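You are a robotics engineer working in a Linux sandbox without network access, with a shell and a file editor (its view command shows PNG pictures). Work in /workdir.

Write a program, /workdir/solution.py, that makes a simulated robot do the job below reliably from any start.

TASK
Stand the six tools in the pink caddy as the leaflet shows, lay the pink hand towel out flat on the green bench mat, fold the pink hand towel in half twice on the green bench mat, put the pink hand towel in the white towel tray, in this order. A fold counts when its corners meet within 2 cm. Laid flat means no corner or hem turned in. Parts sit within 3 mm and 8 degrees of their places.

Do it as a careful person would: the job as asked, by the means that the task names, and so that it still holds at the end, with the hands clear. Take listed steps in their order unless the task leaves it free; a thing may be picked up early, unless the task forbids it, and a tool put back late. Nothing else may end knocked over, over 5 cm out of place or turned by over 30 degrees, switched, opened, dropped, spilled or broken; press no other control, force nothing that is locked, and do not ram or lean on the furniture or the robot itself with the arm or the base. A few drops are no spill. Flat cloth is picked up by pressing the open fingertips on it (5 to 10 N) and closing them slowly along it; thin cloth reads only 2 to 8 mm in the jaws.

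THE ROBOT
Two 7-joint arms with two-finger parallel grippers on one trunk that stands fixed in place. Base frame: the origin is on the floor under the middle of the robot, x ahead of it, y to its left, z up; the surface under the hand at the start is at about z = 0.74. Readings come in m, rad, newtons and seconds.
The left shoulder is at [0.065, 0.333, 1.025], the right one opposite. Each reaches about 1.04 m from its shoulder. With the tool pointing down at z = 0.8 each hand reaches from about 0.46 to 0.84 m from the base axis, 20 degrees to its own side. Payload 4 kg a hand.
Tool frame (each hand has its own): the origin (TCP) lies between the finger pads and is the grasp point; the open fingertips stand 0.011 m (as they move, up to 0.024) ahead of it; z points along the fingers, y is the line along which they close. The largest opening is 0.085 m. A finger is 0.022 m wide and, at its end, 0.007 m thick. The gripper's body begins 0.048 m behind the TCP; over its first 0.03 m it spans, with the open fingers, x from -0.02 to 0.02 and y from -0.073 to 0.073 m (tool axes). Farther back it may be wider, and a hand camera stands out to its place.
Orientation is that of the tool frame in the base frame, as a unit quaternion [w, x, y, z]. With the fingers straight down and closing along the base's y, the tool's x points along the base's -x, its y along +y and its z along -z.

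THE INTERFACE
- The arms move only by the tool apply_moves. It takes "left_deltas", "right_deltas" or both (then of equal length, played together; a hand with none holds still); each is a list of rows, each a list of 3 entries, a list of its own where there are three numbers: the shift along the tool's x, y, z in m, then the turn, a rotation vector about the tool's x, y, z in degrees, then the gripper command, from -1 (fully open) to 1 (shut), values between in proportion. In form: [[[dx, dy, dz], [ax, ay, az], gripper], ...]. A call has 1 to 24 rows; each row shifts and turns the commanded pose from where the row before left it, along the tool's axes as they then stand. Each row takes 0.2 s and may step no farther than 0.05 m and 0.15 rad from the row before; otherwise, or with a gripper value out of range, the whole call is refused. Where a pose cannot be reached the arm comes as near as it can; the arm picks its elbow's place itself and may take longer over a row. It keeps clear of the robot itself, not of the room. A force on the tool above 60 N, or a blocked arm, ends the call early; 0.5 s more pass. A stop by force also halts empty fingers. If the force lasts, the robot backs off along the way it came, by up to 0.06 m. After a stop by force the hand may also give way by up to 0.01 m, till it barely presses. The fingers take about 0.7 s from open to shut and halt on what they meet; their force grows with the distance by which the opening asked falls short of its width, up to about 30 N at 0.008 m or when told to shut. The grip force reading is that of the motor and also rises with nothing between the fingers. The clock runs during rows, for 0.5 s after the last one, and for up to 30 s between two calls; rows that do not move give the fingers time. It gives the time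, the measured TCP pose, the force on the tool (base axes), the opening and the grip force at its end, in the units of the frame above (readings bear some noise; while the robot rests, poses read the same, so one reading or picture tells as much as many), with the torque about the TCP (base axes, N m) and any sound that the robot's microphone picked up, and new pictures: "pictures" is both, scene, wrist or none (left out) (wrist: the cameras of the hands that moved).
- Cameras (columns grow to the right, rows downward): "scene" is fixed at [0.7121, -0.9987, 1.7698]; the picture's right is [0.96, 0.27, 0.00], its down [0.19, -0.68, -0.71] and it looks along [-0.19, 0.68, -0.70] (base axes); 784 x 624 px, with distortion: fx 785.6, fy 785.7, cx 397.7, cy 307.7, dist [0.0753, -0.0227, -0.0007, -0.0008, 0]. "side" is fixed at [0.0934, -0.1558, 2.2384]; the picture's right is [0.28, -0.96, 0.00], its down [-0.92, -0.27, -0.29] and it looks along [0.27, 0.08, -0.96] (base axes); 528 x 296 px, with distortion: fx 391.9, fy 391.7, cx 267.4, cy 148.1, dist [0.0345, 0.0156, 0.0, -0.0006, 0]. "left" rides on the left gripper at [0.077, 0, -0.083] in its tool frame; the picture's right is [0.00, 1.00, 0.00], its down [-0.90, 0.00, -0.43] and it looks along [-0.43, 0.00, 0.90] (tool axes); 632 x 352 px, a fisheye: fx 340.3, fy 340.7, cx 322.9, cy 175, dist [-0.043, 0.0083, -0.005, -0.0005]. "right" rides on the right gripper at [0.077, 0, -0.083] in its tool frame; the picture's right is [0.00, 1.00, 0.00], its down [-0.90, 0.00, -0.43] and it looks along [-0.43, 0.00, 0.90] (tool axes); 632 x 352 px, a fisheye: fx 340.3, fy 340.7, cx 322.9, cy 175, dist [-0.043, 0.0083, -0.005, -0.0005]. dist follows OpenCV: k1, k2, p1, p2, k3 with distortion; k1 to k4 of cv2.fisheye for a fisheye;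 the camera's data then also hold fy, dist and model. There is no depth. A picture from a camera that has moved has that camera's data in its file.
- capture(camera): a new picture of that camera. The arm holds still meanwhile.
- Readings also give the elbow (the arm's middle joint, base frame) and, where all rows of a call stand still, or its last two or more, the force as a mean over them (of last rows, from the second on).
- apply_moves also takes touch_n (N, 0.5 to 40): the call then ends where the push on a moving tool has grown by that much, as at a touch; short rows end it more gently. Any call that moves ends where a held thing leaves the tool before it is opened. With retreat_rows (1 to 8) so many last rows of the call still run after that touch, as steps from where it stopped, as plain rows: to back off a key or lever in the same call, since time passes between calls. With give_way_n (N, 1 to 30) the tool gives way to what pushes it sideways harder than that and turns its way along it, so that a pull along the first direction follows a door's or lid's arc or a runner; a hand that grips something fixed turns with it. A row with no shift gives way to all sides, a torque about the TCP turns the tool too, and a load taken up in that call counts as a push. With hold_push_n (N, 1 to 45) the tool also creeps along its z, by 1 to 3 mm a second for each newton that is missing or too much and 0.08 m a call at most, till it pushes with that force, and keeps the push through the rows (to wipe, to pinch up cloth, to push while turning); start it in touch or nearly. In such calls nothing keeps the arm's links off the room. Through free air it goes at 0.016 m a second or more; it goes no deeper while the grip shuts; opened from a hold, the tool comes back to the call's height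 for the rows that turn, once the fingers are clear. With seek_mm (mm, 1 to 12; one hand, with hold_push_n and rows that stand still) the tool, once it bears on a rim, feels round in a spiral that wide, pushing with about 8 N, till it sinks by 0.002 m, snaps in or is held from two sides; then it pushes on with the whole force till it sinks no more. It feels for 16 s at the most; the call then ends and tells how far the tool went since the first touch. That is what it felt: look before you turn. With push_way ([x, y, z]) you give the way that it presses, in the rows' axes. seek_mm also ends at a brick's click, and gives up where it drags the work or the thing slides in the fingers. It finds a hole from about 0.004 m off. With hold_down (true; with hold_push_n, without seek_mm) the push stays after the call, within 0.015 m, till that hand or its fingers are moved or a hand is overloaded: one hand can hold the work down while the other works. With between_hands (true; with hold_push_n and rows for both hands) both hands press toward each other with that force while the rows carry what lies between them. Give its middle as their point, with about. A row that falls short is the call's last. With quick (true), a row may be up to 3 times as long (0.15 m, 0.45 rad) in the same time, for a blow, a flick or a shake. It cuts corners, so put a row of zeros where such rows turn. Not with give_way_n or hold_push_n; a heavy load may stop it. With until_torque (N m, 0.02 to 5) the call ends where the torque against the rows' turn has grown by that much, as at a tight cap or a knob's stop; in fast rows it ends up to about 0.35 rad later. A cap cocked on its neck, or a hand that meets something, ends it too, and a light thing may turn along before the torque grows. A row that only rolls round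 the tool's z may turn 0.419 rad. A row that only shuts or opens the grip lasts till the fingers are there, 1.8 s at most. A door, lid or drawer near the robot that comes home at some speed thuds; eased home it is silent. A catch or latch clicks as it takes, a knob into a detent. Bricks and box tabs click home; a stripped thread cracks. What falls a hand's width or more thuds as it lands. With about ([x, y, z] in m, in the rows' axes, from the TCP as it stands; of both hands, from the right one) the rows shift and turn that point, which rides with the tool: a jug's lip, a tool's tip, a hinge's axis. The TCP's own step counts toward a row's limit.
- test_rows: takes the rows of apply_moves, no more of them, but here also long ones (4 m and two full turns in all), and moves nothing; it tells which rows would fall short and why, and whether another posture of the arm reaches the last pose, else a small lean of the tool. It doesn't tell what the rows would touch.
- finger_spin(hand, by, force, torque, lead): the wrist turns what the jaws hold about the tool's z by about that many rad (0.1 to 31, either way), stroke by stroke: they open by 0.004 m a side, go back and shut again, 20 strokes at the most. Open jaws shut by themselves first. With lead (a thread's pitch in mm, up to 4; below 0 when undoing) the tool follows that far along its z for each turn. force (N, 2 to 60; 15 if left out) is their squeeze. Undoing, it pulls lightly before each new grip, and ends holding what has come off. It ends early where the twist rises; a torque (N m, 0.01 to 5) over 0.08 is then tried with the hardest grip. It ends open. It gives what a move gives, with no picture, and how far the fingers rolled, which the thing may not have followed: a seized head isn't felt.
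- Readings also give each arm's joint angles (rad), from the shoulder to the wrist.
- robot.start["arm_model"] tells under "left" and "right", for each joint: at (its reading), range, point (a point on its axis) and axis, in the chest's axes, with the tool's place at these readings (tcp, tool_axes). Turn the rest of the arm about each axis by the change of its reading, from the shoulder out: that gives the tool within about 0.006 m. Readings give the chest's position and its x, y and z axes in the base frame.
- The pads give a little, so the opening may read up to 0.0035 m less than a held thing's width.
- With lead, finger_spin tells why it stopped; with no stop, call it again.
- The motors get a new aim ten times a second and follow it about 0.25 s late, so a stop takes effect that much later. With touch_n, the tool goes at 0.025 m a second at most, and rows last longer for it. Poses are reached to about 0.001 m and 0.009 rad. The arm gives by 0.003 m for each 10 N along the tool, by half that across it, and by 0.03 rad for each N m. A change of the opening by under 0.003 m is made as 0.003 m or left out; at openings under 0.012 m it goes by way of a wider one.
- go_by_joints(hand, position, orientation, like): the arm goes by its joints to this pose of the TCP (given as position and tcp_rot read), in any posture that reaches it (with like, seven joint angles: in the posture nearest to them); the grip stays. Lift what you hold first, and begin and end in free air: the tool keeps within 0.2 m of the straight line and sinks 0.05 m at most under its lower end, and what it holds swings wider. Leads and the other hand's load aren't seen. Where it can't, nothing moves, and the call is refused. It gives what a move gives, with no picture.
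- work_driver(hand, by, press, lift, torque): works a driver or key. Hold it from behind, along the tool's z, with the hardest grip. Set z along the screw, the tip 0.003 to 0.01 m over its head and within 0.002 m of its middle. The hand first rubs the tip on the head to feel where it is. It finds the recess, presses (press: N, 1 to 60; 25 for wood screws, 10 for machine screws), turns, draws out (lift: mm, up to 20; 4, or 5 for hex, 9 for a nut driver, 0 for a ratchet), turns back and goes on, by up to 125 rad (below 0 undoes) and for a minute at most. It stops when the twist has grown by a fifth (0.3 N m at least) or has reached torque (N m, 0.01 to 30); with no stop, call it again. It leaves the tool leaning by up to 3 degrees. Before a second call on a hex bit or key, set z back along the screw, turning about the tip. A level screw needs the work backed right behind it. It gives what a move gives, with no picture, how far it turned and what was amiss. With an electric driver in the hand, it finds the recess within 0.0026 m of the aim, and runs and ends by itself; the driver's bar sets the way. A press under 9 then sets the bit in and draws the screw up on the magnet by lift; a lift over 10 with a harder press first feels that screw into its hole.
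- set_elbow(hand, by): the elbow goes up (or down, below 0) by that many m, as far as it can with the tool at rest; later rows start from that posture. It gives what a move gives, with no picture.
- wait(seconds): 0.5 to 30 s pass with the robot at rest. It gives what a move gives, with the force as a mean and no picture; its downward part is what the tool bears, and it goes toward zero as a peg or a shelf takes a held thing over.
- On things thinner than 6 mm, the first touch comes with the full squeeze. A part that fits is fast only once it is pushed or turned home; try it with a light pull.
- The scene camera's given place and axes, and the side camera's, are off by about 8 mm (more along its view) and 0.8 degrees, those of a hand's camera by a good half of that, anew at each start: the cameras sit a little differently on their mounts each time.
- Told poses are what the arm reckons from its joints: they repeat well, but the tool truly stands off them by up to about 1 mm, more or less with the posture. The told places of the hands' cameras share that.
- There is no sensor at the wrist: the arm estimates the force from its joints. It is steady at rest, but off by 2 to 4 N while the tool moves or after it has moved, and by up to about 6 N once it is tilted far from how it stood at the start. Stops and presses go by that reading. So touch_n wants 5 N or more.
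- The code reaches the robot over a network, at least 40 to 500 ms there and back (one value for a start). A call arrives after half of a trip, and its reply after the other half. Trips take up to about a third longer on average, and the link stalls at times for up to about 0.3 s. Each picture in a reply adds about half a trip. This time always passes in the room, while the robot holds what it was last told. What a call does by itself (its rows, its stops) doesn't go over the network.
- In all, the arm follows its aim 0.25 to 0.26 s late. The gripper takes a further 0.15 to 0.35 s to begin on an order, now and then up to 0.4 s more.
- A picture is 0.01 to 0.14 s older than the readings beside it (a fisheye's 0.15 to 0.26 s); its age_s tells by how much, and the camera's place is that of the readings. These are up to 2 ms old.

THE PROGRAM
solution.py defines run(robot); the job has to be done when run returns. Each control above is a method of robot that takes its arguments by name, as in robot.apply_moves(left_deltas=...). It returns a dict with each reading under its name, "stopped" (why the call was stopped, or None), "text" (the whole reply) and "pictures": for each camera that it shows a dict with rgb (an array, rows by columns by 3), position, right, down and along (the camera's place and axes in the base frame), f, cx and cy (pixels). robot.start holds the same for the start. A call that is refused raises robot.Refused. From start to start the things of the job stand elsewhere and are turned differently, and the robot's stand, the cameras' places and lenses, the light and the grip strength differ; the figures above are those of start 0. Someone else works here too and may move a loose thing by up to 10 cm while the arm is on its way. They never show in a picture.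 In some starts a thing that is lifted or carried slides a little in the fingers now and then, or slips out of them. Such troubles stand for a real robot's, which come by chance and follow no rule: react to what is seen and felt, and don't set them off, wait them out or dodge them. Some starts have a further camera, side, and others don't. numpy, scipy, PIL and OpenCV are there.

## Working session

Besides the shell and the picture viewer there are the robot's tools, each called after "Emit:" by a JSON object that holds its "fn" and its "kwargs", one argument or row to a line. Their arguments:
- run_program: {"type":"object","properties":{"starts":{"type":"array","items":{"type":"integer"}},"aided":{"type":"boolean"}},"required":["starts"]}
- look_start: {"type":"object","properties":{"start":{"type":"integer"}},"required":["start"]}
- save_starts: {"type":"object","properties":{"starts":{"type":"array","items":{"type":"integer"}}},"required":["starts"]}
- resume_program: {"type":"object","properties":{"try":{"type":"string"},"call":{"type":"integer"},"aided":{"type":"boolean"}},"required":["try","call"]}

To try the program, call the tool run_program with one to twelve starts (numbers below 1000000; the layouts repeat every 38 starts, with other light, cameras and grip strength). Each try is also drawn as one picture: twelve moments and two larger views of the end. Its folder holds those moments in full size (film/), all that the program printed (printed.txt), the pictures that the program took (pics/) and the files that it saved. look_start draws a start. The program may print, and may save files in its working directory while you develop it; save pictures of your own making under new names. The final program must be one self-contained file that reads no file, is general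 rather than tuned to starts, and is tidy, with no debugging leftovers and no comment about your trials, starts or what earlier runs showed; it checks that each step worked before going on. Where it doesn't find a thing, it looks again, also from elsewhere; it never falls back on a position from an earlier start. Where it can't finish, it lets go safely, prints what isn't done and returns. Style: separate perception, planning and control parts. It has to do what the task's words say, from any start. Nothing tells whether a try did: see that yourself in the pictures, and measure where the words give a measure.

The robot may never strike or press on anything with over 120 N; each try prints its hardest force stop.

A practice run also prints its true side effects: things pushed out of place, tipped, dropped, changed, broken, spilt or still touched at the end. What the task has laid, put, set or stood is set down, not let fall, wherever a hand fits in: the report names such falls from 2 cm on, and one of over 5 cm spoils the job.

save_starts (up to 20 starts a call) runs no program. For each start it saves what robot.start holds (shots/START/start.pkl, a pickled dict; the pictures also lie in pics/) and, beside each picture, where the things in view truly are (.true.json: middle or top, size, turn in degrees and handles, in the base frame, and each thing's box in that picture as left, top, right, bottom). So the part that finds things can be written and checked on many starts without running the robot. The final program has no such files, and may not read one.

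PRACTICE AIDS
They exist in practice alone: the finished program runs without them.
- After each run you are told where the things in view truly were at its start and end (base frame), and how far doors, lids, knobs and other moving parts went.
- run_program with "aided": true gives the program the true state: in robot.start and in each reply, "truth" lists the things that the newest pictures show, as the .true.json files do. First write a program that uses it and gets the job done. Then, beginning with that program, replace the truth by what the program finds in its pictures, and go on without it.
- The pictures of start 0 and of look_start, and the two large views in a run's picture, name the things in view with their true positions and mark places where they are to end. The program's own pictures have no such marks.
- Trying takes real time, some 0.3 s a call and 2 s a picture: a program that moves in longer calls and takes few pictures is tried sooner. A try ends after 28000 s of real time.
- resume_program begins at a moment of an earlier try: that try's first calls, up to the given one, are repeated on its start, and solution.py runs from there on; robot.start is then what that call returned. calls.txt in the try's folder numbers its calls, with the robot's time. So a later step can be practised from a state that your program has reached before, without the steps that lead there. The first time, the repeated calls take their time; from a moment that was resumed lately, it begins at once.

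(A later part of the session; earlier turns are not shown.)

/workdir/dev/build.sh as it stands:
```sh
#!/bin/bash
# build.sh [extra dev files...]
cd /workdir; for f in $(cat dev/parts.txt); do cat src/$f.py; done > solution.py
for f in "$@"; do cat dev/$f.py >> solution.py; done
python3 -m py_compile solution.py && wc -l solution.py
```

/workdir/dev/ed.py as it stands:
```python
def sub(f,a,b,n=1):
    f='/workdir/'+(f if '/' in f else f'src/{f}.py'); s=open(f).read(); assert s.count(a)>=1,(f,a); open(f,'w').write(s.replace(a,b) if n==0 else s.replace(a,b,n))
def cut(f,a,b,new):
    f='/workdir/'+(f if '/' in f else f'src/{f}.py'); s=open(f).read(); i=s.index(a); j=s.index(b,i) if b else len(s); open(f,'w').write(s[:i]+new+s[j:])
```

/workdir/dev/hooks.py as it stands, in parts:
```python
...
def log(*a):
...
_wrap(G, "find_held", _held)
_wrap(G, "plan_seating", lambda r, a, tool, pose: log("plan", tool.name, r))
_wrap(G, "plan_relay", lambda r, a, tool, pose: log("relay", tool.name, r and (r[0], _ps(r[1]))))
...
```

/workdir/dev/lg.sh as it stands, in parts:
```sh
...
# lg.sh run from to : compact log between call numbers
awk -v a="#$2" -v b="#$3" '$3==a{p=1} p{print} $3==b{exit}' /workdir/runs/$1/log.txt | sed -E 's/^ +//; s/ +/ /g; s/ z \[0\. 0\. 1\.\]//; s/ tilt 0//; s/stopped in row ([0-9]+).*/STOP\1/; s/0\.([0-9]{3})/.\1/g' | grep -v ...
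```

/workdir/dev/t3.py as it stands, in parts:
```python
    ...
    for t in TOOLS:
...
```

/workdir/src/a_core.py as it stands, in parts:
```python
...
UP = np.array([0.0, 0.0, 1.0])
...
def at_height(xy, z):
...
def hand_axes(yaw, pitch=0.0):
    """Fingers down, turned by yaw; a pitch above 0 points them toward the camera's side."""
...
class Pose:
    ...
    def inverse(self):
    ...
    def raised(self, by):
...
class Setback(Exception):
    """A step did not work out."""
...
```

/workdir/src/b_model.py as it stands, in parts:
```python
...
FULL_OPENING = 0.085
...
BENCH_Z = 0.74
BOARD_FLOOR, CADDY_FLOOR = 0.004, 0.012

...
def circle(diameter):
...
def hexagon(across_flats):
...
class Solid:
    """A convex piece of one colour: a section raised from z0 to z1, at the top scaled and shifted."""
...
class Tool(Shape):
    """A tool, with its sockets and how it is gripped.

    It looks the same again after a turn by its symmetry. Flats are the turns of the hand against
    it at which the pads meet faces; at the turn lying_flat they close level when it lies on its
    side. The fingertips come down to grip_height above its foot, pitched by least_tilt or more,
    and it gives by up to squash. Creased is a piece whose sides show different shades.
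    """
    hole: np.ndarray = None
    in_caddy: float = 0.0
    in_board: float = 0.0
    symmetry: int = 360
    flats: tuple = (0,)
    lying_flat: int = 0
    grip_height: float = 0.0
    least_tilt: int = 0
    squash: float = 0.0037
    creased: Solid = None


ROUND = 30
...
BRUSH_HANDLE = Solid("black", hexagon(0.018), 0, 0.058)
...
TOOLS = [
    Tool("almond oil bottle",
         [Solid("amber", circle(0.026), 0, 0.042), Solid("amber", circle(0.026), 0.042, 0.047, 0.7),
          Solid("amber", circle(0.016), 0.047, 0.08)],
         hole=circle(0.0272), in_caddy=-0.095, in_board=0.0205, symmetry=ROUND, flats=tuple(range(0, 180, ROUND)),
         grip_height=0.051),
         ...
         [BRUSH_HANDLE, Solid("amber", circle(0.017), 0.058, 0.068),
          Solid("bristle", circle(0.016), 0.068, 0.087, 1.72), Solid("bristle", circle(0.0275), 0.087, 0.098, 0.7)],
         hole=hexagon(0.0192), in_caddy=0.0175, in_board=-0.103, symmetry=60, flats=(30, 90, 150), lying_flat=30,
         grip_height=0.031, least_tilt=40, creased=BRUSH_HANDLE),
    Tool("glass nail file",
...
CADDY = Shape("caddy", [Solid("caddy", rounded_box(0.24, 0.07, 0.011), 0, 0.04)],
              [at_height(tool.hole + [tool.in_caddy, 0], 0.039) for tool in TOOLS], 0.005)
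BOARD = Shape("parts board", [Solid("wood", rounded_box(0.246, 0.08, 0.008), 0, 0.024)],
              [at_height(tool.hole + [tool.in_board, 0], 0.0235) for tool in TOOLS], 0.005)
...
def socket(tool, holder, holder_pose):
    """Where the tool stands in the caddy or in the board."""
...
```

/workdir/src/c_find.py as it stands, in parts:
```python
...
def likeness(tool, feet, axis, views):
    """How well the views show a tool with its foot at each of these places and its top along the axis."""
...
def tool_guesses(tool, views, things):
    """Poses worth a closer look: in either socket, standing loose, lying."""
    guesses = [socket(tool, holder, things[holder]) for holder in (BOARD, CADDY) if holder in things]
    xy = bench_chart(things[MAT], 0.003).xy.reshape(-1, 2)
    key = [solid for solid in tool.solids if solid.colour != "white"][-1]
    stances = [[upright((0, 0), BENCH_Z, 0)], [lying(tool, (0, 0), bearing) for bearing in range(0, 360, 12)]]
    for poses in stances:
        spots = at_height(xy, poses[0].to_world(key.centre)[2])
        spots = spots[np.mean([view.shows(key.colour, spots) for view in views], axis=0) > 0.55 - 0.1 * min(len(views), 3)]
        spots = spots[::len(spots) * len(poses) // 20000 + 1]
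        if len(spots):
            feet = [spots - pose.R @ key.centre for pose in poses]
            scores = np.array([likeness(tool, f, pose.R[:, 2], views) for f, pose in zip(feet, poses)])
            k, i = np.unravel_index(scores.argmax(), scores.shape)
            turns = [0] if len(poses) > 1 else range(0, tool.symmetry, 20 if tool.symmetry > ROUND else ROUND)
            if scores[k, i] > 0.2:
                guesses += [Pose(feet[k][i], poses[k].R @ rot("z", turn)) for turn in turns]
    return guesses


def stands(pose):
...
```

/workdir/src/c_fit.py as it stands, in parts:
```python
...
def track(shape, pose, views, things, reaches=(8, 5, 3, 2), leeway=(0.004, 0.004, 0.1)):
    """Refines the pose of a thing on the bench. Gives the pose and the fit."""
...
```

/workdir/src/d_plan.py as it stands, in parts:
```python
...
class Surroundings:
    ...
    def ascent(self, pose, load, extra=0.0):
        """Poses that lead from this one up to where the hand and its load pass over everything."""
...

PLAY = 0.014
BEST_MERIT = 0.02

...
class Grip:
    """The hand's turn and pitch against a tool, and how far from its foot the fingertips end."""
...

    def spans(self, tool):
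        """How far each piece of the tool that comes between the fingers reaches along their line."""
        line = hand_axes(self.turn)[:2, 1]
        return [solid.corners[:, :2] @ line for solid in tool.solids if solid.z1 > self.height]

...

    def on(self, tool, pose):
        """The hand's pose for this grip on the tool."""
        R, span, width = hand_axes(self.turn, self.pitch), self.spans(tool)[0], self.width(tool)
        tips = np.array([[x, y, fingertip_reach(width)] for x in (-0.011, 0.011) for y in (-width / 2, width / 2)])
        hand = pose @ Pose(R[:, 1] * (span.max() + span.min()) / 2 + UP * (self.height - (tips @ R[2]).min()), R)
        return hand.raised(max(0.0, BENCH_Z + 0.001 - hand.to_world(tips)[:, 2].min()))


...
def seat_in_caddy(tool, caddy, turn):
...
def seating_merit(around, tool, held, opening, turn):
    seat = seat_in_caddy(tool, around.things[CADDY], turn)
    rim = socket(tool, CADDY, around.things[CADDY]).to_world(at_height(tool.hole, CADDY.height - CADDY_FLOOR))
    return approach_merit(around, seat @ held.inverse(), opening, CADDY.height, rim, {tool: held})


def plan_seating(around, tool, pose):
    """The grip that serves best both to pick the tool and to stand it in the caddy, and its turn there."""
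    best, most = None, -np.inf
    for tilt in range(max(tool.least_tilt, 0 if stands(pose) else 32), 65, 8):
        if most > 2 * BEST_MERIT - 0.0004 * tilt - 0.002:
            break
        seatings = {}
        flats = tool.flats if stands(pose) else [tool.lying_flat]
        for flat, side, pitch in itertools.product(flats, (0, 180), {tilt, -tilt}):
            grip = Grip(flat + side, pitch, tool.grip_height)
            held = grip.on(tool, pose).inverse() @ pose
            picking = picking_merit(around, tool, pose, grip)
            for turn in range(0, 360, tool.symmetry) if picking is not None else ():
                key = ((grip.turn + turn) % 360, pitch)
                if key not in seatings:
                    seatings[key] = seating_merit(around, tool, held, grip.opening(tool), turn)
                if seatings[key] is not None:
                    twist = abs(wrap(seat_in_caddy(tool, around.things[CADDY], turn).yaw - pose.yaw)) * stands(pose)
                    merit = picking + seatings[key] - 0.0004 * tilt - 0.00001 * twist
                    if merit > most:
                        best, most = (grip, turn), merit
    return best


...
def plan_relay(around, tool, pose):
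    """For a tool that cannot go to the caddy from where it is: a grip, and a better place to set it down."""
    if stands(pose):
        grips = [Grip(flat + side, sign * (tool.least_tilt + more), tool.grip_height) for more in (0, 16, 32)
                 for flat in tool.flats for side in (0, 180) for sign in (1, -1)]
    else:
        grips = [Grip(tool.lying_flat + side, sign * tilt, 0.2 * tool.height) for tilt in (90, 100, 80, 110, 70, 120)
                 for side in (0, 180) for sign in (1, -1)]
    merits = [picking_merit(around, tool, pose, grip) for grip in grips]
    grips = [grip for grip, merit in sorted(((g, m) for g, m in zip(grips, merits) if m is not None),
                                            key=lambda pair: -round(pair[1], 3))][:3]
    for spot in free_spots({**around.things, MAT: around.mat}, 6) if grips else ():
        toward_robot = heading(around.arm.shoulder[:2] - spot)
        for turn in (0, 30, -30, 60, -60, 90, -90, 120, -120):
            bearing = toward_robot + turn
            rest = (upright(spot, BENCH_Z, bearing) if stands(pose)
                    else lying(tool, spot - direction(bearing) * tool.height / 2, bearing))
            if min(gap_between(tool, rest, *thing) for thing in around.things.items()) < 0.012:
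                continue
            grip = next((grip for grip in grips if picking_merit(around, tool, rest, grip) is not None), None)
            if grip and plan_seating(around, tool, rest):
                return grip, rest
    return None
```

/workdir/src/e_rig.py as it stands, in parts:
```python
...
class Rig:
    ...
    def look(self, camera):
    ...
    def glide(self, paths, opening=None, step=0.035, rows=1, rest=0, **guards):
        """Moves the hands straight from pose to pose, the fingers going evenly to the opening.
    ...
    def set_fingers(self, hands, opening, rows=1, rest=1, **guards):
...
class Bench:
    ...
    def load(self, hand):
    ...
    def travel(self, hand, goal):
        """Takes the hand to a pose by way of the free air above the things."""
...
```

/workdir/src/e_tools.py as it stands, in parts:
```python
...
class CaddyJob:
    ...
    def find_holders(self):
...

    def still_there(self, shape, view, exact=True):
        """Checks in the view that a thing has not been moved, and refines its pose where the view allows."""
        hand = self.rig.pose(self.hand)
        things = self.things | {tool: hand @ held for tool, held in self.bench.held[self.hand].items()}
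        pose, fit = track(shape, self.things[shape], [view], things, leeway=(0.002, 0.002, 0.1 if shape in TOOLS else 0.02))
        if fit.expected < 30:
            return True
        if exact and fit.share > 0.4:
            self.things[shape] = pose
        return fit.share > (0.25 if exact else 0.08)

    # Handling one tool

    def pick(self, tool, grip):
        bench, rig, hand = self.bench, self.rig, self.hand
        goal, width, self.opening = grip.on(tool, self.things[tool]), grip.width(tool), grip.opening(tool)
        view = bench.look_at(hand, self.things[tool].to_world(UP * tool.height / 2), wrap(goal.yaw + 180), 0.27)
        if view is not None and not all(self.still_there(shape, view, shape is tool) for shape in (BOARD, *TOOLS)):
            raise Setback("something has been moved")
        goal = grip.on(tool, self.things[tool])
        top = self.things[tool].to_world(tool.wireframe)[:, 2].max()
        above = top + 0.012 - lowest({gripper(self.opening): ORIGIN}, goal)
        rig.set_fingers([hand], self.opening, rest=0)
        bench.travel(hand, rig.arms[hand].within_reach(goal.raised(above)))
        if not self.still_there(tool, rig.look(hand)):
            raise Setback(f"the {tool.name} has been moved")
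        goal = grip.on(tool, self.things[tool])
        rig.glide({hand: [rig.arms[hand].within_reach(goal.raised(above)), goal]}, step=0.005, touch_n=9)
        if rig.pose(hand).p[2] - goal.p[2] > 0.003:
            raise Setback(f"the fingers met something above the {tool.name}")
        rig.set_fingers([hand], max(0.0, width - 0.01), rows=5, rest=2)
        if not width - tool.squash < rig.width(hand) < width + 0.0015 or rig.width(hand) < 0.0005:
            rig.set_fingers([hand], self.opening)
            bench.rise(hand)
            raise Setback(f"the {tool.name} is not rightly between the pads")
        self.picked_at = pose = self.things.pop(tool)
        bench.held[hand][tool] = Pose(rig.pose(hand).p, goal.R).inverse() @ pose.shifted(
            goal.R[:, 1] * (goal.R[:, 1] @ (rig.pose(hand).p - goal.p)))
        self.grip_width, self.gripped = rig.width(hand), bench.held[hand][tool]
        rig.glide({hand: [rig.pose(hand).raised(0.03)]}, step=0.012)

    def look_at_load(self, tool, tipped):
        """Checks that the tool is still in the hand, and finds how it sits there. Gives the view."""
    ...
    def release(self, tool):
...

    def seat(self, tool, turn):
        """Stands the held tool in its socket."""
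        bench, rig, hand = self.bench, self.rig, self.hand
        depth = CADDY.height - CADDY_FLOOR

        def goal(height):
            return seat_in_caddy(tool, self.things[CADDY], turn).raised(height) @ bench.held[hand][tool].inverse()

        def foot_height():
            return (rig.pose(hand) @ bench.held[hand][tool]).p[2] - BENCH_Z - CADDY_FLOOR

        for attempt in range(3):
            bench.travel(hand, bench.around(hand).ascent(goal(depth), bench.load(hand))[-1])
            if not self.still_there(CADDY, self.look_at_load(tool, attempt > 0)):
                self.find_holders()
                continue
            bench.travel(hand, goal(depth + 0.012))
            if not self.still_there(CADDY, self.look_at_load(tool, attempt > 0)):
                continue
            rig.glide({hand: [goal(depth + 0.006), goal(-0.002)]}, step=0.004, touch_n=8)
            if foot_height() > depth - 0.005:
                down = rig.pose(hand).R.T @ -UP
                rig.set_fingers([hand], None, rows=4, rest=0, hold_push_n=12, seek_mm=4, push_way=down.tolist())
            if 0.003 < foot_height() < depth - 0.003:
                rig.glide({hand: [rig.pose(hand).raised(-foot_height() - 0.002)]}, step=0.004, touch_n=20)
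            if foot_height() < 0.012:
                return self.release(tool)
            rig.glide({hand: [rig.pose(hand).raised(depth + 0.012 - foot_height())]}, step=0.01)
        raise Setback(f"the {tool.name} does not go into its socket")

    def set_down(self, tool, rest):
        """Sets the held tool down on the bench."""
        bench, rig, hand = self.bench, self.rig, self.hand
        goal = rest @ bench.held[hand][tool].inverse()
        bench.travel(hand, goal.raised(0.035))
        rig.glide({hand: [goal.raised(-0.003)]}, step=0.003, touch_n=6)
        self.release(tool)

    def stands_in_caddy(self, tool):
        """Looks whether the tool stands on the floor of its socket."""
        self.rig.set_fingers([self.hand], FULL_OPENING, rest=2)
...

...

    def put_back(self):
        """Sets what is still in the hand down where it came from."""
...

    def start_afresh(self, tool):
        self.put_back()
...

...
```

View /workdir/start0/pics/000_scene.png

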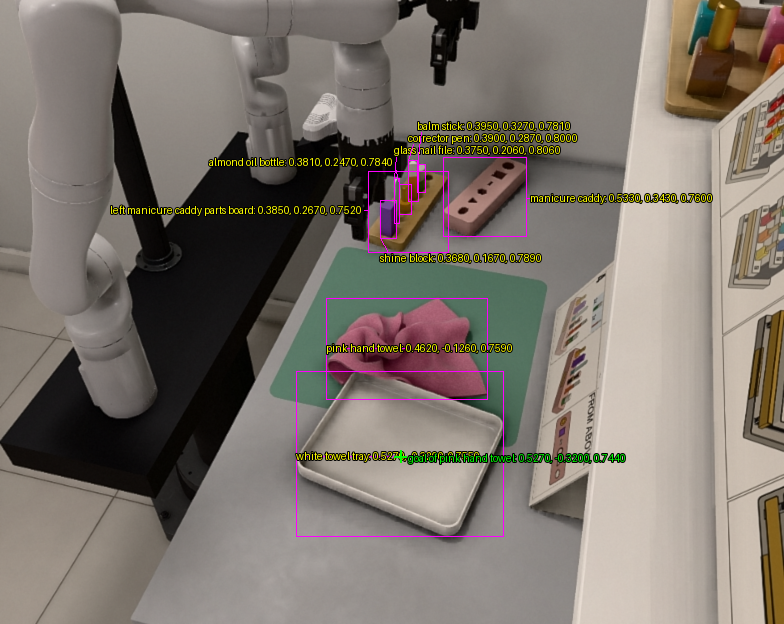

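```bash
cd /workdir && cat > /tmp/e1.py <<'EOF'
exec(open('dev/ed.py').read())
sub('b_model','''    side. The fingertips come down to grip_height above its foot, pitched by least_tilt or more,
    and it gives by up to squash. Creased is a piece whose sides show different shades.
''','''    side. The fingertips come down to grip_height above its foot, or when it lies to lying_height,
    and it gives by up to squash. Creased is a piece whose sides show different shades.
''')
sub('b_model','    least_tilt: int = 0\n','    lying_height: float = None\n')
sub('b_model','''Solid("bristle", circle(0.016), 0.068, 0.087, 1.72), Solid("bristle", circle(0.0275), 0.087, 0.098, 0.7)],
         hole=hexagon(0.0192), in_caddy=0.0175, in_board=-0.103, symmetry=60, flats=(30, 90, 150), lying_flat=30,
         grip_height=0.031, least_tilt=40, creased=BRUSH_HANDLE),''','''Solid("bristle", circle(0.016), 0.068, 0.087, 1.75), Solid("bristle", circle(0.028), 0.087, 0.098, 0.7)],
         hole=hexagon(0.0192), in_caddy=0.0175, in_board=-0.103, symmetry=60, flats=tuple(range(0, 180, 30)),
         lying_flat=30, grip_height=0.07, lying_height=0.031, creased=BRUSH_HANDLE),''')
cut('d_plan','    def spans(self, tool):','    def on(self, tool, pose):','''    def span(self, tool, length):
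        """How far the tool reaches along the fingers' line, over that length from the fingertips up."""
        pieces = [solid for solid in tool.solids if solid.z1 > self.height and solid.z0 < self.height + length]
        return np.concatenate([solid.corners[:, :2] @ hand_axes(self.turn)[:2, 1] for solid in pieces])

    def width(self, tool):
        return np.ptp(self.span(tool, PAD_LENGTH))

    def opening(self, tool):
        """The opening with which the fingers come and go."""
        return np.ptp(self.span(tool, tool.height)) + PLAY

''')
sub('d_plan','self.spans(tool)[0], self.width(tool)','self.span(tool, PAD_LENGTH), self.width(tool)')
sub('d_plan','PLAY = 0.014\n','PLAY, PAD_LENGTH = 0.014, 0.025\n')
sub('d_plan','''def plan_seating(around, tool, pose):
    """The grip that serves best both to pick the tool and to stand it in the caddy, and its turn there."""
    best, most = None, -np.inf
    for tilt in range(max(tool.least_tilt, 0 if stands(pose) else 32), 65, 8):''','''def plan_seating(around, tool, pose, tried=()):
    """The grip that serves best both to pick the tool and to stand it in the caddy, and its turn there."""
    best, most = None, -np.inf
    height = tool.grip_height if stands(pose) else tool.lying_height or tool.grip_height
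    for tilt in range(0 if stands(pose) else 40 if tool.lying_height else 32, 65, 8):''')
sub('d_plan','grip = Grip(flat + side, pitch, tool.grip_height)\n            held','grip = Grip(flat + side, pitch, height)\n            held')
sub('d_plan','''                if seatings[key] is not None:
''','''                if seatings[key] is not None and (grip, turn) not in tried:
''')
sub('d_plan','sign * (tool.least_tilt + more), tool.grip_height) for more in (0, 16, 32)','sign * tilt, tool.grip_height) for tilt in (0, 16, 32)')
sub('c_find','range(0, tool.symmetry, 20 if tool.symmetry > ROUND else ROUND)','range(0, tool.symmetry, ROUND if tool.symmetry == ROUND else tool.symmetry // 8)')
EOF
python3 /tmp/e1.py && cat dev/t8.py && python3 dev/t3.py
```

```text
exec(open('/workdir/dev/L.py').read())
B=TOOLS[2]
for r in sorted(glob.glob('runs/00[78]_start*')):
    run=r[5:]; s=int(run.split('start')[1]); W=true_world(truth(s)); V=list(views(run))
    if abs(W[B].p[2]-.74)>.002: continue
    th={k:W[k] for k in (MAT,CADDY,BOARD,TOOLS[0],TOOLS[1]) if k in W}
    P=find_tool(B,V[4:7],th); print(s,err(P,W[B],60),end=' ')
790 [152, 60, 178, 42, 180, 63, 252, 220]
0 | bottle p0 | block p0 | brush p-8 | file p0 | stick p0 | pen p0 1.6s
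1 | bottle p0 | block p0 | brush p0 | file p0 | stick p8 | pen p0 1.4s
2 | bottle p0 | block p0 | brush p0 | file p0 | stick p0 | pen p0 1.4s
3 | bottle p16 | block p-8 | brush p0 | file p0 | stick p0 | pen p0 2.1s
4 | bottle p0 | block p0 | brush p0 | file p0 | stick p0 | pen p0 1.3s
5 | bottle p0 | block p0 | brush p0 | file p0 | stick p0 | pen p0 1.3s
6 | bottle p0 | block p0 | brush p0 | file p0 | stick p0 | pen p0 1.3s
7 | bottle p0 | block p0 | brush p0 | file p0 | stick p0 | pen p0 1.2s
8 | bottle p0 | block p0 | brush p0 | file p0 | stick p0 | pen p0 1.8s
9 | bottle p0 | block p0 | brush p0 | file p0 | stick p0 | pen p0 1.3s
10 | bottle NONE relay (Grip(turn=0, pitch=-90, height=0.016), array([ 0.4351, -0.0694,  0.753 ]), array([-0.678 ,  0.7351,  0.    ]), (Grip(turn=0, pitch=-56, height=0.051), 180)) | block p0 | brush p0 | file p0 | stick p0 | pen p0 1.5s
11 | bottle p0 | block p0 | brush p0 | file p0 | stick p0 | pen p0 1.1s
12 | bottle p0 | block p0 | brush p0 | file p0 | stick p0 | pen p0 1.2s
13 | bottle p0 | block p0 | brush p0 | file p0 | stick p0 | pen p0 1.2s
14 | bottle p0 | block p0 | brush p0 | file p0 | stick p0 | pen p0 1.2s
15 | bottle p0 | block p0 | brush p0 | file p0 | stick p0 | pen p0 1.2s
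16 | bottle p0 | block p0 | brush p0 | file p0 | stick p0 | pen p0 1.1s
17 | bottle p8 | block p0 | brush p0 | file p0 | stick p0 | pen p0 1.7s
18 | bottle NONE relay (Grip(turn=0, pitch=-90, height=0.016), array([ 0.5377, -0.0968,  0.753 ]), array([-0.7422,  0.6701,  0.    ]), (Grip(turn=0, pitch=-40, height=0.051), 0)) | block p0 | brush p0 | file p0 | stick p16 | pen p8 1.7s
19 | bottle p0 | block p0 | brush p0 | file p0 | stick p0 | pen p0 1.3s
20 | bottle p0 | block p-8 | brush p0 | file p0 | stick p8 | pen p0 2.1s
21 | bottle p0 | block p0 | brush p0 | file p0 | stick p0 | pen p0 1.3s
22 | bottle p0 | block p0 | brush p0 | file p0 | stick p0 | pen p0 1.3s
23 | bottle NONE relay (Grip(turn=180, pitch=100, height=0.016), array([0.3954, 0.1041, 0.753 ]), array([-0.9362, -0.3516,  0.    ]), (Grip(turn=0, pitch=-56, height=0.051), 210)) | block p0 | brush p0 | file p0 | stick p0 | pen p0 2.1s
24 | bottle p0 | block p-8 | brush p0 | file p0 | stick p-8 | pen p0 1.9s
25 | bottle p0 | block p0 | brush p0 | file p0 | stick p0 | pen p0 1.2s
26 | bottle p0 | block p0 | brush p0 | file p0 | stick p0 | pen p0 1.0s
27 | bottle p-8 | block p0 | brush p0 | file p0 | stick p0 | pen p0 1.8s
```

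```bash
cd /workdir && cat > /tmp/e2.py <<'EOF'
exec(open('dev/ed.py').read())
cut('e_tools','    def still_there(self, shape, view, exact=True):','    # Handling one tool','''    def still_there(self, shape, view, exact=True):
        """Checks in the view that a thing has not been moved, and refines its place where the view allows."""
        hand = self.rig.pose(self.hand)
        things = self.things | {tool: hand @ held for tool, held in self.bench.held[self.hand].items()}
        pose, fit = track(shape, self.things[shape], [view], things, leeway=(0.002, 0.002, 0.02))
        if fit.expected < 30:
            return True
        if exact and fit.share > 0.4:
            self.things[shape] = pose
        if shape in TOOLS and likeness(shape, self.things[shape].p[None], pose.R[:, 2], [view])[0] > 0.4:
            return True
        return fit.share > (0.25 if exact else 0.08)

''')
sub('e_tools','''        if view is not None and not all(self.still_there(shape, view, shape is tool) for shape in (BOARD, *TOOLS)):
''','''        loose = [BOARD] + [shape for shape in TOOLS if shape not in self.seated]
        if view is not None and not all(self.still_there(shape, view, shape is tool) for shape in loose):
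''')
cut('e_tools','    def seat(self, tool, turn):','    def set_down(self','''    def foot_height(self, tool):
        """How high the held tool's foot is above the floor of the sockets."""
        return (self.rig.pose(self.hand) @ self.bench.held[self.hand][tool]).p[2] - BENCH_Z - CADDY_FLOOR

    def feel_in(self, tool, hand_pose, turn):
        """Lowers the tool into its socket, feeling round where it meets the rim. True once it is down."""
        rig, hand = self.rig, self.hand
        rig.glide({hand: [hand_pose(turn, SOCKET_DEPTH + 0.005), hand_pose(turn, -0.002)]}, step=0.004, touch_n=8)
        for twist in (12, -12, 24, -24) if tool.creased else ():
            if self.foot_height(tool) > SOCKET_DEPTH - 0.005:
                rig.glide({hand: [rig.pose(hand).raised(0.005), hand_pose(turn + twist, SOCKET_DEPTH + 0.004)]})
                rig.glide({hand: [hand_pose(turn + twist, -0.002)]}, step=0.004, touch_n=8)
        if self.foot_height(tool) > SOCKET_DEPTH - 0.005:
            if tool.creased:
                rig.glide({hand: [rig.pose(hand).raised(0.005), hand_pose(turn, SOCKET_DEPTH + 0.002)]})
            rig.set_fingers([hand], None, rows=4, rest=0, hold_push_n=10, seek_mm=4,
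                            push_way=(rig.pose(hand).R.T @ -UP).tolist())
        if 0.003 < self.foot_height(tool) < SOCKET_DEPTH - 0.003:
            rig.glide({hand: [rig.pose(hand).raised(-self.foot_height(tool) - 0.002)]}, step=0.004, touch_n=12)
        return self.foot_height(tool) < 0.012

    def seat(self, tool, turn):
        """Stands the held tool in its socket."""
        bench, rig, hand = self.bench, self.rig, self.hand

        def hand_pose(turn, height):
            return seat_in_caddy(tool, self.things[CADDY], turn).raised(height) @ bench.held[hand][tool].inverse()

        for attempt in range(3):
            bench.travel(hand, bench.around(hand).ascent(hand_pose(turn, SOCKET_DEPTH), bench.load(hand))[-1])
            if not self.still_there(CADDY, self.look_at_load(tool, attempt > 0)):
                self.find_holders()
                continue
            bench.travel(hand, hand_pose(turn, SOCKET_DEPTH + 0.012))
            if self.still_there(CADDY, self.look_at_load(tool, attempt > 0)):
                if self.feel_in(tool, hand_pose, turn):
                    return self.release(tool)
                rig.glide({hand: [rig.pose(hand).raised(SOCKET_DEPTH + 0.012 - self.foot_height(tool))]}, step=0.01)
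        raise Setback(f"the {tool.name} does not go into its socket")

''')
cut('e_tools','    def stands_in_caddy(self, tool):','    def put_back(self):','''    def is_seated(self, tool):
        return np.linalg.norm(self.things[tool].p - socket(tool, CADDY, self.things[CADDY]).p) < 0.004

    def confirm_seated(self, tool):
        """Looks whether the tool stands on the floor of its socket."""
        self.rig.set_fingers([self.hand], FULL_OPENING, rest=2)
        self.things[tool] = socket(tool, CADDY, self.things[CADDY])
        if not self.still_there(tool, self.rig.look(self.hand)) or not self.is_seated(tool):
            raise Setback(f"the {tool.name} does not stand in its socket")

    def move_on(self, tool, tried):
        """Takes the tool to its socket, or to a place from which it can go there."""
        around = self.bench.around(self.hand, tool)
        plan = plan_seating(around, tool, self.things[tool], tried) or plan_seating(around, tool, self.things[tool])
        if plan is None:
            relay = plan_relay(around, tool, self.things[tool])
            if relay is None:
                raise Setback(f"the {tool.name} cannot be gripped where it is")
            self.pick(tool, relay[0])
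            self.set_down(tool, relay[1])
        else:
            tried.append(plan)
            self.pick(tool, plan[0])
            self.seat(tool, plan[1])
            self.confirm_seated(tool)

    def stand(self, tool):
        tried, trouble = [], None
        for _ in range(7):
            try:
                if trouble:
                    self.start_afresh()
                    trouble = None
                if not self.is_seated(tool):
                    self.move_on(tool, tried)
                if self.is_seated(tool):
                    return self.seated.append(tool)
            except Setback as setback:
                trouble = setback
        raise trouble or Setback(f"the {tool.name} did not get to its socket")

''')
sub('e_tools','def start_afresh(self, tool):','def start_afresh(self):')
sub('b_model','BOARD_FLOOR, CADDY_FLOOR = 0.004, 0.012','BOARD_FLOOR, CADDY_FLOOR, SOCKET_DEPTH = 0.004, 0.012, 0.028')
sub('d_plan','at_height(tool.hole, CADDY.height - CADDY_FLOOR)','at_height(tool.hole, SOCKET_DEPTH)')
sub('dev/hooks.py','lambda r, a, tool, pose: log("plan"','lambda r, a, tool, *_: log("plan"')
EOF
python3 /tmp/e2.py && python3 dev/t8.py; dev/build.sh hooks
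```

```text
0 (0.0,1.2,0,19.7) 1 (0.2,0.5,0,-2.5) 2 (-2.0,-1.0,0,16.7) 3 (-0.7,0.5,0,1.6) 6 (0.1,0.1,0,-28.0) 7 (0.9,1.9,0,1.9) 11 (-0.2,0.2,0,-3.4) 12 (1.4,-0.9,0,6.5) 13 (0.1,0.4,0,-0.3) 14 (0.3,-0.8,0,-21.5) 15 (0.4,1.4,0,-1.9) 16 (1.0,1.6,0,1.2) 8 (0.7,0.0,0,7.7) 9 (1.0,-0.6,0,0.3) 1670 solution.py
```

Emit:
{"fn": "run_program", "kwargs": {
  "starts": [13,16,17,0],
  "aided": true
}}

```text
start 13: the program ran to its end; ended at 369 s after 148 calls; force stops 0; side effects: none; picture: runs/010_start13/film.png
truly, at the start (base frame, m): manicure caddy middle [0.659, 0.189, 0.76], turned 129.0 degrees; almond oil bottle middle [0.443, 0.216, 0.784], turned -102.0 degrees; shine block middle [0.493, 0.396, 0.785], turned 103.0 degrees; glass nail file middle [0.434, 0.176, 0.806], turned -102.0 degrees; dusting brush middle [0.424, 0.398, 0.789], turned -122.0 degrees; corrector pen middle [0.453, 0.256, 0.8], turned -102.0 degrees; balm stick middle [0.459, 0.296, 0.781], turned -102.0 degrees; pink hand towel middle [0.537, -0.06, 0.758], its own corners [[0.514, -0.027, 0.743], [0.475, -0.144, 0.743], [0.679, -0.074, 0.744], [0.604, 0.096, 0.744]], 40% lying open; green bench mat top [0.588, -0.07, 0.74], turned -90.0 degrees; towel tray top [0.573, -0.33, 0.744], turned -62.0 degrees; left manicure caddy parts board middle [0.447, 0.237, 0.752], turned -102.0 degrees; white towel tray middle [0.573, -0.33, 0.755], turned -62.0 degrees
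truly, at the end (base frame, m): manicure caddy middle [0.659, 0.189, 0.76], turned 129.0 degrees; almond oil bottle middle [0.718, 0.115, 0.792], turned -109.0 degrees; shine block middle [0.693, 0.146, 0.797], turned 39.0 degrees; glass nail file middle [0.67, 0.174, 0.815], turned -51.0 degrees; dusting brush middle [0.648, 0.202, 0.802], turned -115.0 degrees; corrector pen middle [0.626, 0.231, 0.808], turned -111.0 degrees; balm stick middle [0.599, 0.262, 0.789], turned -51.0 degrees; pink hand towel middle [0.537, -0.06, 0.758], its own corners [[0.514, -0.027, 0.743], [0.475, -0.144, 0.743], [0.679, -0.074, 0.744], [0.604, 0.096, 0.744]], 40% lying open; green bench mat top [0.588, -0.07, 0.74], turned -90.0 degrees; towel tray top [0.573, -0.33, 0.744], turned -62.0 degrees; left manicure caddy parts board middle [0.447, 0.237, 0.752], turned -102.0 degrees; white towel tray middle [0.573, -0.33, 0.755], turned -62.0 degrees; manicure caddy leaflet middle [0.918, 0.038, 0.873], turned -80.0 degrees

start 16: the program ran to its end; ended at 298 s after 125 calls; force stops 0; side effects: none; picture: runs/010_start16/film.png
truly, at the start (base frame, m): manicure caddy middle [0.607, 0.305, 0.76], turned -96.0 degrees; almond oil bottle middle [0.516, 0.324, 0.78], turned 120.0 degrees; shine block middle [0.4, 0.248, 0.785], turned -36.0 degrees; glass nail file middle [0.458, 0.298, 0.806], turned -90.0 degrees; dusting brush middle [0.406, 0.301, 0.789], turned -58.0 degrees; corrector pen middle [0.459, 0.38, 0.8], turned -90.0 degrees; balm stick middle [0.458, 0.42, 0.781], turned -90.0 degrees; pink hand towel middle [0.538, 0.057, 0.757], its own corners [[0.526, 0.089, 0.743], [0.459, -0.013, 0.743], [0.662, 0.002, 0.748], [0.667,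 0.175, 0.744]], 44% lying open; green bench mat top [0.588, 0.03, 0.74], turned -90.0 degrees; towel tray top [0.617, -0.324, 0.744], turned -78.0 degrees; left manicure caddy parts board middle [0.458, 0.36, 0.752], turned -90.0 degrees; white towel tray middle [0.617, -0.324, 0.755], turned -78.0 degrees
truly, at the end (base frame, m): manicure caddy middle [0.607, 0.304, 0.76], turned -96.0 degrees; almond oil bottle middle [0.617, 0.399, 0.792], turned 113.0 degrees; shine block middle [0.613, 0.359, 0.797], turned -7.0 degrees; glass nail file middle [0.609, 0.322, 0.815], turned -96.0 degrees; dusting brush middle [0.605, 0.288, 0.802], turned -41.0 degrees; corrector pen middle [0.603, 0.25, 0.808], turned -97.0 degrees; balm stick middle [0.597, 0.211, 0.789], turned -96.0 degrees; pink hand towel middle [0.538, 0.057, 0.757], its own corners [[0.526, 0.089, 0.743], [0.459, -0.013, 0.743], [0.662, 0.002, 0.748], [0.667, 0.175, 0.744]], 44% lying open; green bench mat top [0.588, 0.03, 0.74], turned -90.0 degrees; towel tray top [0.617, -0.324, 0.744], turned -78.0 degrees; left manicure caddy parts board middle [0.458, 0.36, 0.752], turned -90.0 degrees; white towel tray middle [0.617, -0.324, 0.755], turned -78.0 degrees; manicure caddy leaflet middle [0.939, 0.155, 0.873], turned -81.0 degrees

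start 17: the program ran to its end; ended at 321 s after 134 calls; force stops 0; side effects: none; picture: runs/010_start17/film.png
truly, at the start (base frame, m): manicure caddy middle [0.709, 0.288, 0.76], turned -148.0 degrees; almond oil bottle middle [0.525, 0.283, 0.784], turned -87.0 degrees; shine block middle [0.472, 0.274, 0.785], turned -87.0 degrees; glass nail file middle [0.527, 0.242, 0.806], turned -87.0 degrees; dusting brush middle [0.45, 0.396, 0.789], turned -116.0 degrees; corrector pen middle [0.525, 0.324, 0.8], turned -87.0 degrees; balm stick middle [0.521, 0.364, 0.781], turned -87.0 degrees; pink hand towel middle [0.581, -0.04, 0.758], its own corners [[0.574, -0.004, 0.743], [0.513, -0.114, 0.743], [0.7, -0.161, 0.743], [0.706, 0.076, 0.745]], 45% lying open; green bench mat top [0.638, -0.02, 0.74], turned -90.0 degrees; towel tray top [0.589, -0.331, 0.744], turned -103.0 degrees; left manicure caddy parts board middle [0.524, 0.304, 0.752], turned -87.0 degrees; white towel tray middle [0.589, -0.331, 0.755], turned -103.0 degrees
truly, at the end (base frame, m): manicure caddy middle [0.709, 0.288, 0.76], turned -148.0 degrees; almond oil bottle middle [0.79, 0.338, 0.792], turned -57.0 degrees; shine block middle [0.756, 0.317, 0.797], turned -58.0 degrees; glass nail file middle [0.725, 0.298, 0.815], turned -148.0 degrees; dusting brush middle [0.695, 0.279, 0.802], turned -88.0 degrees; corrector pen middle [0.663, 0.261, 0.808], turned -28.0 degrees; balm stick middle [0.629, 0.238, 0.789], turned -148.0 degrees; pink hand towel middle [0.581, -0.04, 0.758], its own corners [[0.574, -0.004, 0.743], [0.513, -0.114, 0.743], [0.7, -0.161, 0.743], [0.706, 0.076, 0.745]], 45% lying open; green bench mat top [0.638, -0.02, 0.74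], turned -90.0 degrees; towel tray top [0.589, -0.331, 0.744], turned -103.0 degrees; left manicure caddy parts board middle [0.523, 0.304, 0.752], turned -87.0 degrees; white towel tray middle [0.589, -0.331, 0.755], turned -103.0 degrees; manicure caddy leaflet middle [0.993, 0.105, 0.873], turned -86.0 degrees

start 0: the program ran to its end; ended at 283 s after 135 calls; force stops 0; side effects: none; picture: runs/010_start0/film.png
truly, at the start (base frame, m): manicure caddy middle [0.533, 0.343, 0.76], turned -109.0 degrees; almond oil bottle middle [0.381, 0.247, 0.784], turned -99.0 degrees; shine block middle [0.368, 0.167, 0.789], turned -99.0 degrees; glass nail file middle [0.375, 0.206, 0.806], turned -99.0 degrees; dusting brush middle [0.293, 0.296, 0.789], turned 137.0 degrees; corrector pen middle [0.39, 0.287, 0.8], turned -99.0 degrees; balm stick middle [0.395, 0.327, 0.781], turned -99.0 degrees; pink hand towel middle [0.462, -0.126, 0.759], its own corners [[0.44, -0.096, 0.743], [0.394, -0.217, 0.743], [0.635, -0.175, 0.743], [0.504, 0.025, 0.745]], 44% lying open; green bench mat top [0.488, -0.07, 0.74], turned -90.0 degrees; towel tray top [0.527, -0.32, 0.744], turned -100.0 degrees; left manicure caddy parts board middle [0.385, 0.267, 0.752], turned -99.0 degrees; white towel tray middle [0.527, -0.32, 0.755], turned -100.0 degrees
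truly, at the end (base frame, m): manicure caddy middle [0.533, 0.343, 0.76], turned -110.0 degrees; almond oil bottle middle [0.565, 0.433, 0.792], turned -110.0 degrees; shine block middle [0.551, 0.395, 0.797], turned -110.0 degrees; glass nail file middle [0.539, 0.36, 0.815], turned -110.0 degrees; dusting brush middle [0.527, 0.327, 0.802], turned 128.0 degrees; corrector pen middle [0.516, 0.29, 0.808], turned -110.0 degrees; balm stick middle [0.501, 0.254, 0.789], turned -110.0 degrees; pink hand towel middle [0.462, -0.126, 0.759], its own corners [[0.44, -0.096, 0.743], [0.394, -0.217, 0.743], [0.635, -0.175, 0.743], [0.504, 0.025, 0.745]], 44% lying open; green bench mat top [0.488, -0.07, 0.74], turned -90.0 degrees; towel tray top [0.527, -0.32, 0.744], turned -100.0 degrees; left manicure caddy parts board middle [0.384, 0.268, 0.752], turned -100.0 degrees; white towel tray middle [0.527, -0.32, 0.755], turned -100.0 degrees
```

```bash
cd /workdir; for s in 13 16 17 0; do echo "== $s"; cat runs/010_start$s/printed.txt | head; grep -E "SETBACK|INHAND|seek|plan " runs/010_start$s/log.txt | sed -E 's/ +/ /g' | cut -c1-190; done
```

```text
== 13
 44.7 96 plan almond oil bottle (Grip(turn=0, pitch=0, height=0.051), 120)
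 76.6 153 INHAND almond oil bottle true-nominal [-0.4 0.3 -0.6] true-fit [-0.4 0.3 -4.6] fit tip [0. 0. 0.] tilt 0 yaw 1.7
 79.6 162 INHAND almond oil bottle true-nominal [-0.7 1.1 -1.1] true-fit [-0.7 1.1 -5.1] fit tip [0. 0. 0.] tilt 0 yaw 1.7
 90.7 186 plan shine block (Grip(turn=180, pitch=0, height=0.054), 180)
 113.5 233 INHAND shine block true-nominal [ 0. 0.2 -0.3] true-fit [0. 0.2 0.7] fit tip [0. 0. 0.] tilt 1 yaw 0.4
 116.1 241 INHAND shine block true-nominal [-0.6 0.8 -0.6] true-fit [-0.6 0.8 -0.6] fit tip [0. 0. 0.] tilt 0 yaw 0.3
 122.5 256 #49 apply 4 {'hold_push_n': 10, 'seek_mm': 4} | l [0.6935, 0.1449, 0.8292] e=[0. 0. 0.] [0. 0. 0.] F=[-0.2, -0.6, 1.2] w=0.0187 gf=23.6 stopped in row 4 (left hand): it sank and b
 128.3 268 plan dusting brush (Grip(turn=0, pitch=0, height=0.07), 300)
 134.8 280 SETBACK something has been moved
 163.2 338 plan dusting brush (Grip(turn=0, pitch=0, height=0.07), 240)
 210.0 416 INHAND dusting brush true-nominal [0.2 0.5 1.1] true-fit [ 0.2 0.5 -0.9] fit tip [0. 0. 0.] tilt 0 yaw 6.8
 213.2 424 INHAND dusting brush true-nominal [-0.7 0. 1.2] true-fit [-0.7 0. 0.2] fit tip [0. 0. 0.] tilt 0 yaw 6.7
 228.9 455 SETBACK the dusting brush does not stand in its socket
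 259.1 515 plan glass nail file (Grip(turn=0, pitch=0, height=0.07), 180)
 289.0 571 INHAND glass nail file true-nominal [ 0.4 -1. -0.8] true-fit None fit tip None tilt 0 yaw -0.6
 291.6 579 INHAND glass nail file true-nominal [ 0.9 -0.2 -0.9] true-fit None fit tip None tilt 0 yaw -0.4
 298.7 599 #108 apply 4 {'hold_push_n': 10, 'seek_mm': 4} | l [0.6701, 0.1747, 0.8474] e=[0. 0. 0.] [0. 0. 0.] F=[-0.4, 1.5, 2.0] w=0.004 gf=38.7 stopped in row 4 (left hand): it sank and be
 304.4 612 plan balm stick (Grip(turn=0, pitch=0, height=0.043), 180)
 324.7 656 INHAND balm stick true-nominal [-1. 0.7 0.3] true-fit [-1. 0.7 -1.7] fit tip [0. 0. 0.] tilt 1 yaw -1.1
 327.4 663 INHAND balm stick true-nominal [-0.6 0.3 0.2] true-fit [-0.6 0.3 -0.8] fit tip [0. 0. 0.] tilt 1 yaw -0.4
 337.5 680 plan corrector pen (Grip(turn=60, pitch=0, height=0.062), 120)
 355.9 709 INHAND corrector pen true-nominal [-0.6 1.4 0.1] true-fit [-0.6 1.4 6.1] fit tip [0. 0. 0.] tilt 0 yaw 0.6
 358.9 716 INHAND corrector pen true-nominal [-0.1 1.6 0. ] true-fit [-0.1 1.6 5. ] fit tip [0. 0. 0.] tilt 0 yaw 0.6
== 16
 47.4 100 plan almond oil bottle (Grip(turn=180, pitch=0, height=0.051), 90)
 75.9 151 INHAND almond oil bottle true-nominal [-0.2 0. -2.5] true-fit [ -0.1 -0. -10.5] fit tip [0. 0. 0.] tilt 1 yaw -0.3
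 79.3 161 INHAND almond oil bottle true-nominal [-0.4 0. -4. ] true-fit [ -0.4 -0. -11. ] fit tip [0. 0. 0.] tilt 1 yaw -0.3
 91.5 187 plan shine block (Grip(turn=0, pitch=0, height=0.054), 180)
 116.4 236 INHAND shine block true-nominal [-0.4 -1.3 0.7] true-fit [-0.4 -1.3 -1.3] fit tip [0. 0. 0.] tilt 0 yaw -0.1
 119.5 244 INHAND shine block true-nominal [-0.5 -0.9 -0.2] true-fit [-0.5 -0.9 -0.2] fit tip [0. 0. 0.] tilt 0 yaw -0.1
 129.8 265 plan dusting brush (Grip(turn=180, pitch=0, height=0.07), 120)
 154.0 312 INHAND dusting brush true-nominal [-1.3 -0.7 0. ] true-fit [-1.3 -0.7 -2. ] fit tip [0. 0. 0.] tilt 1 yaw 0.3
 157.7 321 INHAND dusting brush true-nominal [-1.4 -0.4 0.5] true-fit [-1.4 -0.4 -1.5] fit tip [0. 0. 0.] tilt 1 yaw -4.2
 169.4 344 plan glass nail file (Grip(turn=0, pitch=0, height=0.07), 0)
 201.4 408 INHAND glass nail file true-nominal [-0.1 -0.2 0.5] true-fit None fit tip None tilt 0 yaw -0.1
 204.6 418 INHAND glass nail file true-nominal [-0.3 -0.7 0.2] true-fit None fit tip None tilt 0 yaw -0.1
 215.8 441 plan balm stick (Grip(turn=0, pitch=0, height=0.043), 0)
 235.6 482 INHAND balm stick true-nominal [-0.3 -0.3 0.5] true-fit [-0.3 -0.3 -0.5] fit tip [0. 0. 0.] tilt 1 yaw 0.2
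 238.8 491 INHAND balm stick true-nominal [-1. 0.2 0.3] true-fit [-1. 0.2 -0.7] fit tip [0. 0. 0.] tilt 1 yaw 0.2
 250.3 515 plan corrector pen (Grip(turn=180, pitch=0, height=0.062), 0)
 279.4 567 INHAND corrector pen true-nominal [ 1.6 -1.5 -2.2] true-fit [ 1.6 -1.5 3.8] fit tip [0. 0. 0.] tilt 0 yaw -0.4
 282.8 575 INHAND corrector pen true-nominal [ 2. -0.7 -2.1] true-fit [ 2. -0.7 1.9] fit tip [0. 0. 0.] tilt 0 yaw -0.1
 290.6 593 #121 apply 4 {'hold_push_n': 10, 'seek_mm': 4} | l [0.6035, 0.2497, 0.8401] e=[0. 0. 0.] [0. 0. 0.] F=[-2.8, 1.1, 0.0] w=0.016 gf=20.8 stopped in row 4 (left hand): it sank and be
== 17
 45.2 97 plan almond oil bottle (Grip(turn=30, pitch=-8, height=0.051), 90)
 79.6 158 INHAND almond oil bottle true-nominal [-0.6 -0.9 0.1] true-fit [-0.6 -0.9 -0.9] fit tip [0. 0. 0.] tilt 0 yaw 0.6
 82.8 168 INHAND almond oil bottle true-nominal [-0.6 -0.6 -1. ] true-fit [-0.6 -0.6 -9. ] fit tip [0. 0. 0.] tilt 0 yaw -0.0
 94.9 192 plan shine block (Grip(turn=90, pitch=0, height=0.054), 270)
 121.2 244 INHAND shine block true-nominal [ 0.1 -0.3 -0. ] true-fit [ 0.1 -0.3 -4. ] fit tip [0. 0. 0.] tilt 1 yaw 0.3
 123.9 253 INHAND shine block true-nominal [-0.1 -1. -0.6] true-fit [-0.1 -0.9 -5.6] fit tip [0. 0. 0.] tilt 0 yaw 0.3
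 135.1 277 plan dusting brush (Grip(turn=180, pitch=0, height=0.07), 180)
 157.2 321 INHAND dusting brush true-nominal [ 0.4 -1.4 0.7] true-fit [ 0.4 -1.4 -0.3] fit tip [0. 0. 0.] tilt 0 yaw 0.2
 160.5 329 INHAND dusting brush true-nominal [-0. -1.6 0.5] true-fit [-0. -1.6 -0.5] fit tip [0. 0. 0.] tilt 0 yaw 0.2
 170.9 349 SETBACK the dusting brush does not stand in its socket
 194.5 393 plan glass nail file (Grip(turn=0, pitch=0, height=0.07), 0)
 225.2 449 INHAND glass nail file true-nominal [ 0.9 -0.3 0.5] true-fit None fit tip None tilt 0 yaw -0.2
 228.2 458 INHAND glass nail file true-nominal [-0.1 -0.8 -0. ] true-fit None fit tip None tilt 0 yaw 0.3
 237.1 478 plan balm stick (Grip(turn=0, pitch=0, height=0.043), 0)
 257.4 520 INHAND balm stick true-nominal [0.1 0.4 0.4] true-fit [ 0.1 0.4 -0.6] fit tip [0. 0. 0.] tilt 1 yaw 0.1
 260.2 528 INHAND balm stick true-nominal [ 0.5 -0.5 -0.3] true-fit [ 0.5 -0.5 -0.3] fit tip [0. 0. 0.] tilt 0 yaw -0.0
 270.2 548 plan corrector pen (Grip(turn=60, pitch=0, height=0.062), 120)
 305.9 622 INHAND corrector pen true-nominal [ 0.2 -0.6 0.5] true-fit [ 0.2 -0.6 12.5] fit tip [0. 0. 0.] tilt 0 yaw 0.1
 309.1 630 INHAND corrector pen true-nominal [-0.5 -0.3 -0.4] true-fit [-0.5 -0.3 7.6] fit tip [0. 0. 0.] tilt 0 yaw 0.1
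== 0
 41.2 86 plan almond oil bottle (Grip(turn=0, pitch=0, height=0.051), 0)
 70.7 140 INHAND almond oil bottle true-nominal [-0.1 0.1 0.4] true-fit [-0.1 0.1 -7.6] fit tip [0. 0. 0.] tilt 0 yaw 0.2
 73.5 150 INHAND almond oil bottle true-nominal [-0.7 -0.3 -0.4] true-fit [-0.7 -0.3 -3.4] fit tip [0. 0. 0.] tilt 0 yaw 0.3
 84.3 171 plan shine block (Grip(turn=180, pitch=0, height=0.054), 0)
 107.9 220 INHAND shine block true-nominal [-0.7 -0.9 -1.5] true-fit [-0.7 -0.9 -1.5] fit tip [0. 0. 0.] tilt 0 yaw 0.4
 110.3 227 INHAND shine block true-nominal [-0.9 -1.1 -1.8] true-fit [-0.9 -1.1 0.2] fit tip [0. 0. 0.] tilt 0 yaw -0.3
 119.1 247 plan dusting brush (Grip(turn=180, pitch=-8, height=0.07), 120)
 142.4 291 INHAND dusting brush true-nominal [-0.2 -0.2 1.4] true-fit [-0.2 -0.2 -0.6] fit tip [0. 0. 0.] tilt 0 yaw -16.6
 145.4 300 INHAND dusting brush true-nominal [-0.7 0.2 1. ] true-fit [-0.7 0.2 -1. ] fit tip [0. 0. 0.] tilt 0 yaw -16.7
 158.5 327 SETBACK the dusting brush does not stand in its socket
 180.5 372 plan glass nail file (Grip(turn=0, pitch=0, height=0.07), 0)
 207.2 420 INHAND glass nail file true-nominal [-0.8 -2.8 0.3] true-fit None fit tip None tilt 0 yaw -0.4
 209.8 428 INHAND glass nail file true-nominal [-0.9 -2.5 -0.2] true-fit None fit tip None tilt 0 yaw 0.1
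 218.7 448 plan balm stick (Grip(turn=0, pitch=0, height=0.043), 0)
 234.7 483 INHAND balm stick true-nominal [-0.6 -0.1 0.3] true-fit [-0.6 -0.1 -0.7] fit tip [0. 0. 0.] tilt 1 yaw -0.0
 237.3 492 INHAND balm stick true-nominal [-0.8 0.2 -0. ] true-fit [-0.8 0.2 -1. ] fit tip [0. 0. 0.] tilt 1 yaw 0.2
 246.9 512 plan corrector pen (Grip(turn=180, pitch=0, height=0.062), 0)
 270.7 557 INHAND corrector pen true-nominal [ 1.4 -1.2 0.2] true-fit [ 1.4 -1.2 -1.8] fit tip [0. 0. 0.] tilt 0 yaw -0.0
 273.3 564 INHAND corrector pen true-nominal [ 1.1 -2. 0.1] true-fit [ 1.1 -2. -0.9] fit tip [0. 0. 0.] tilt 0 yaw 0.4
```

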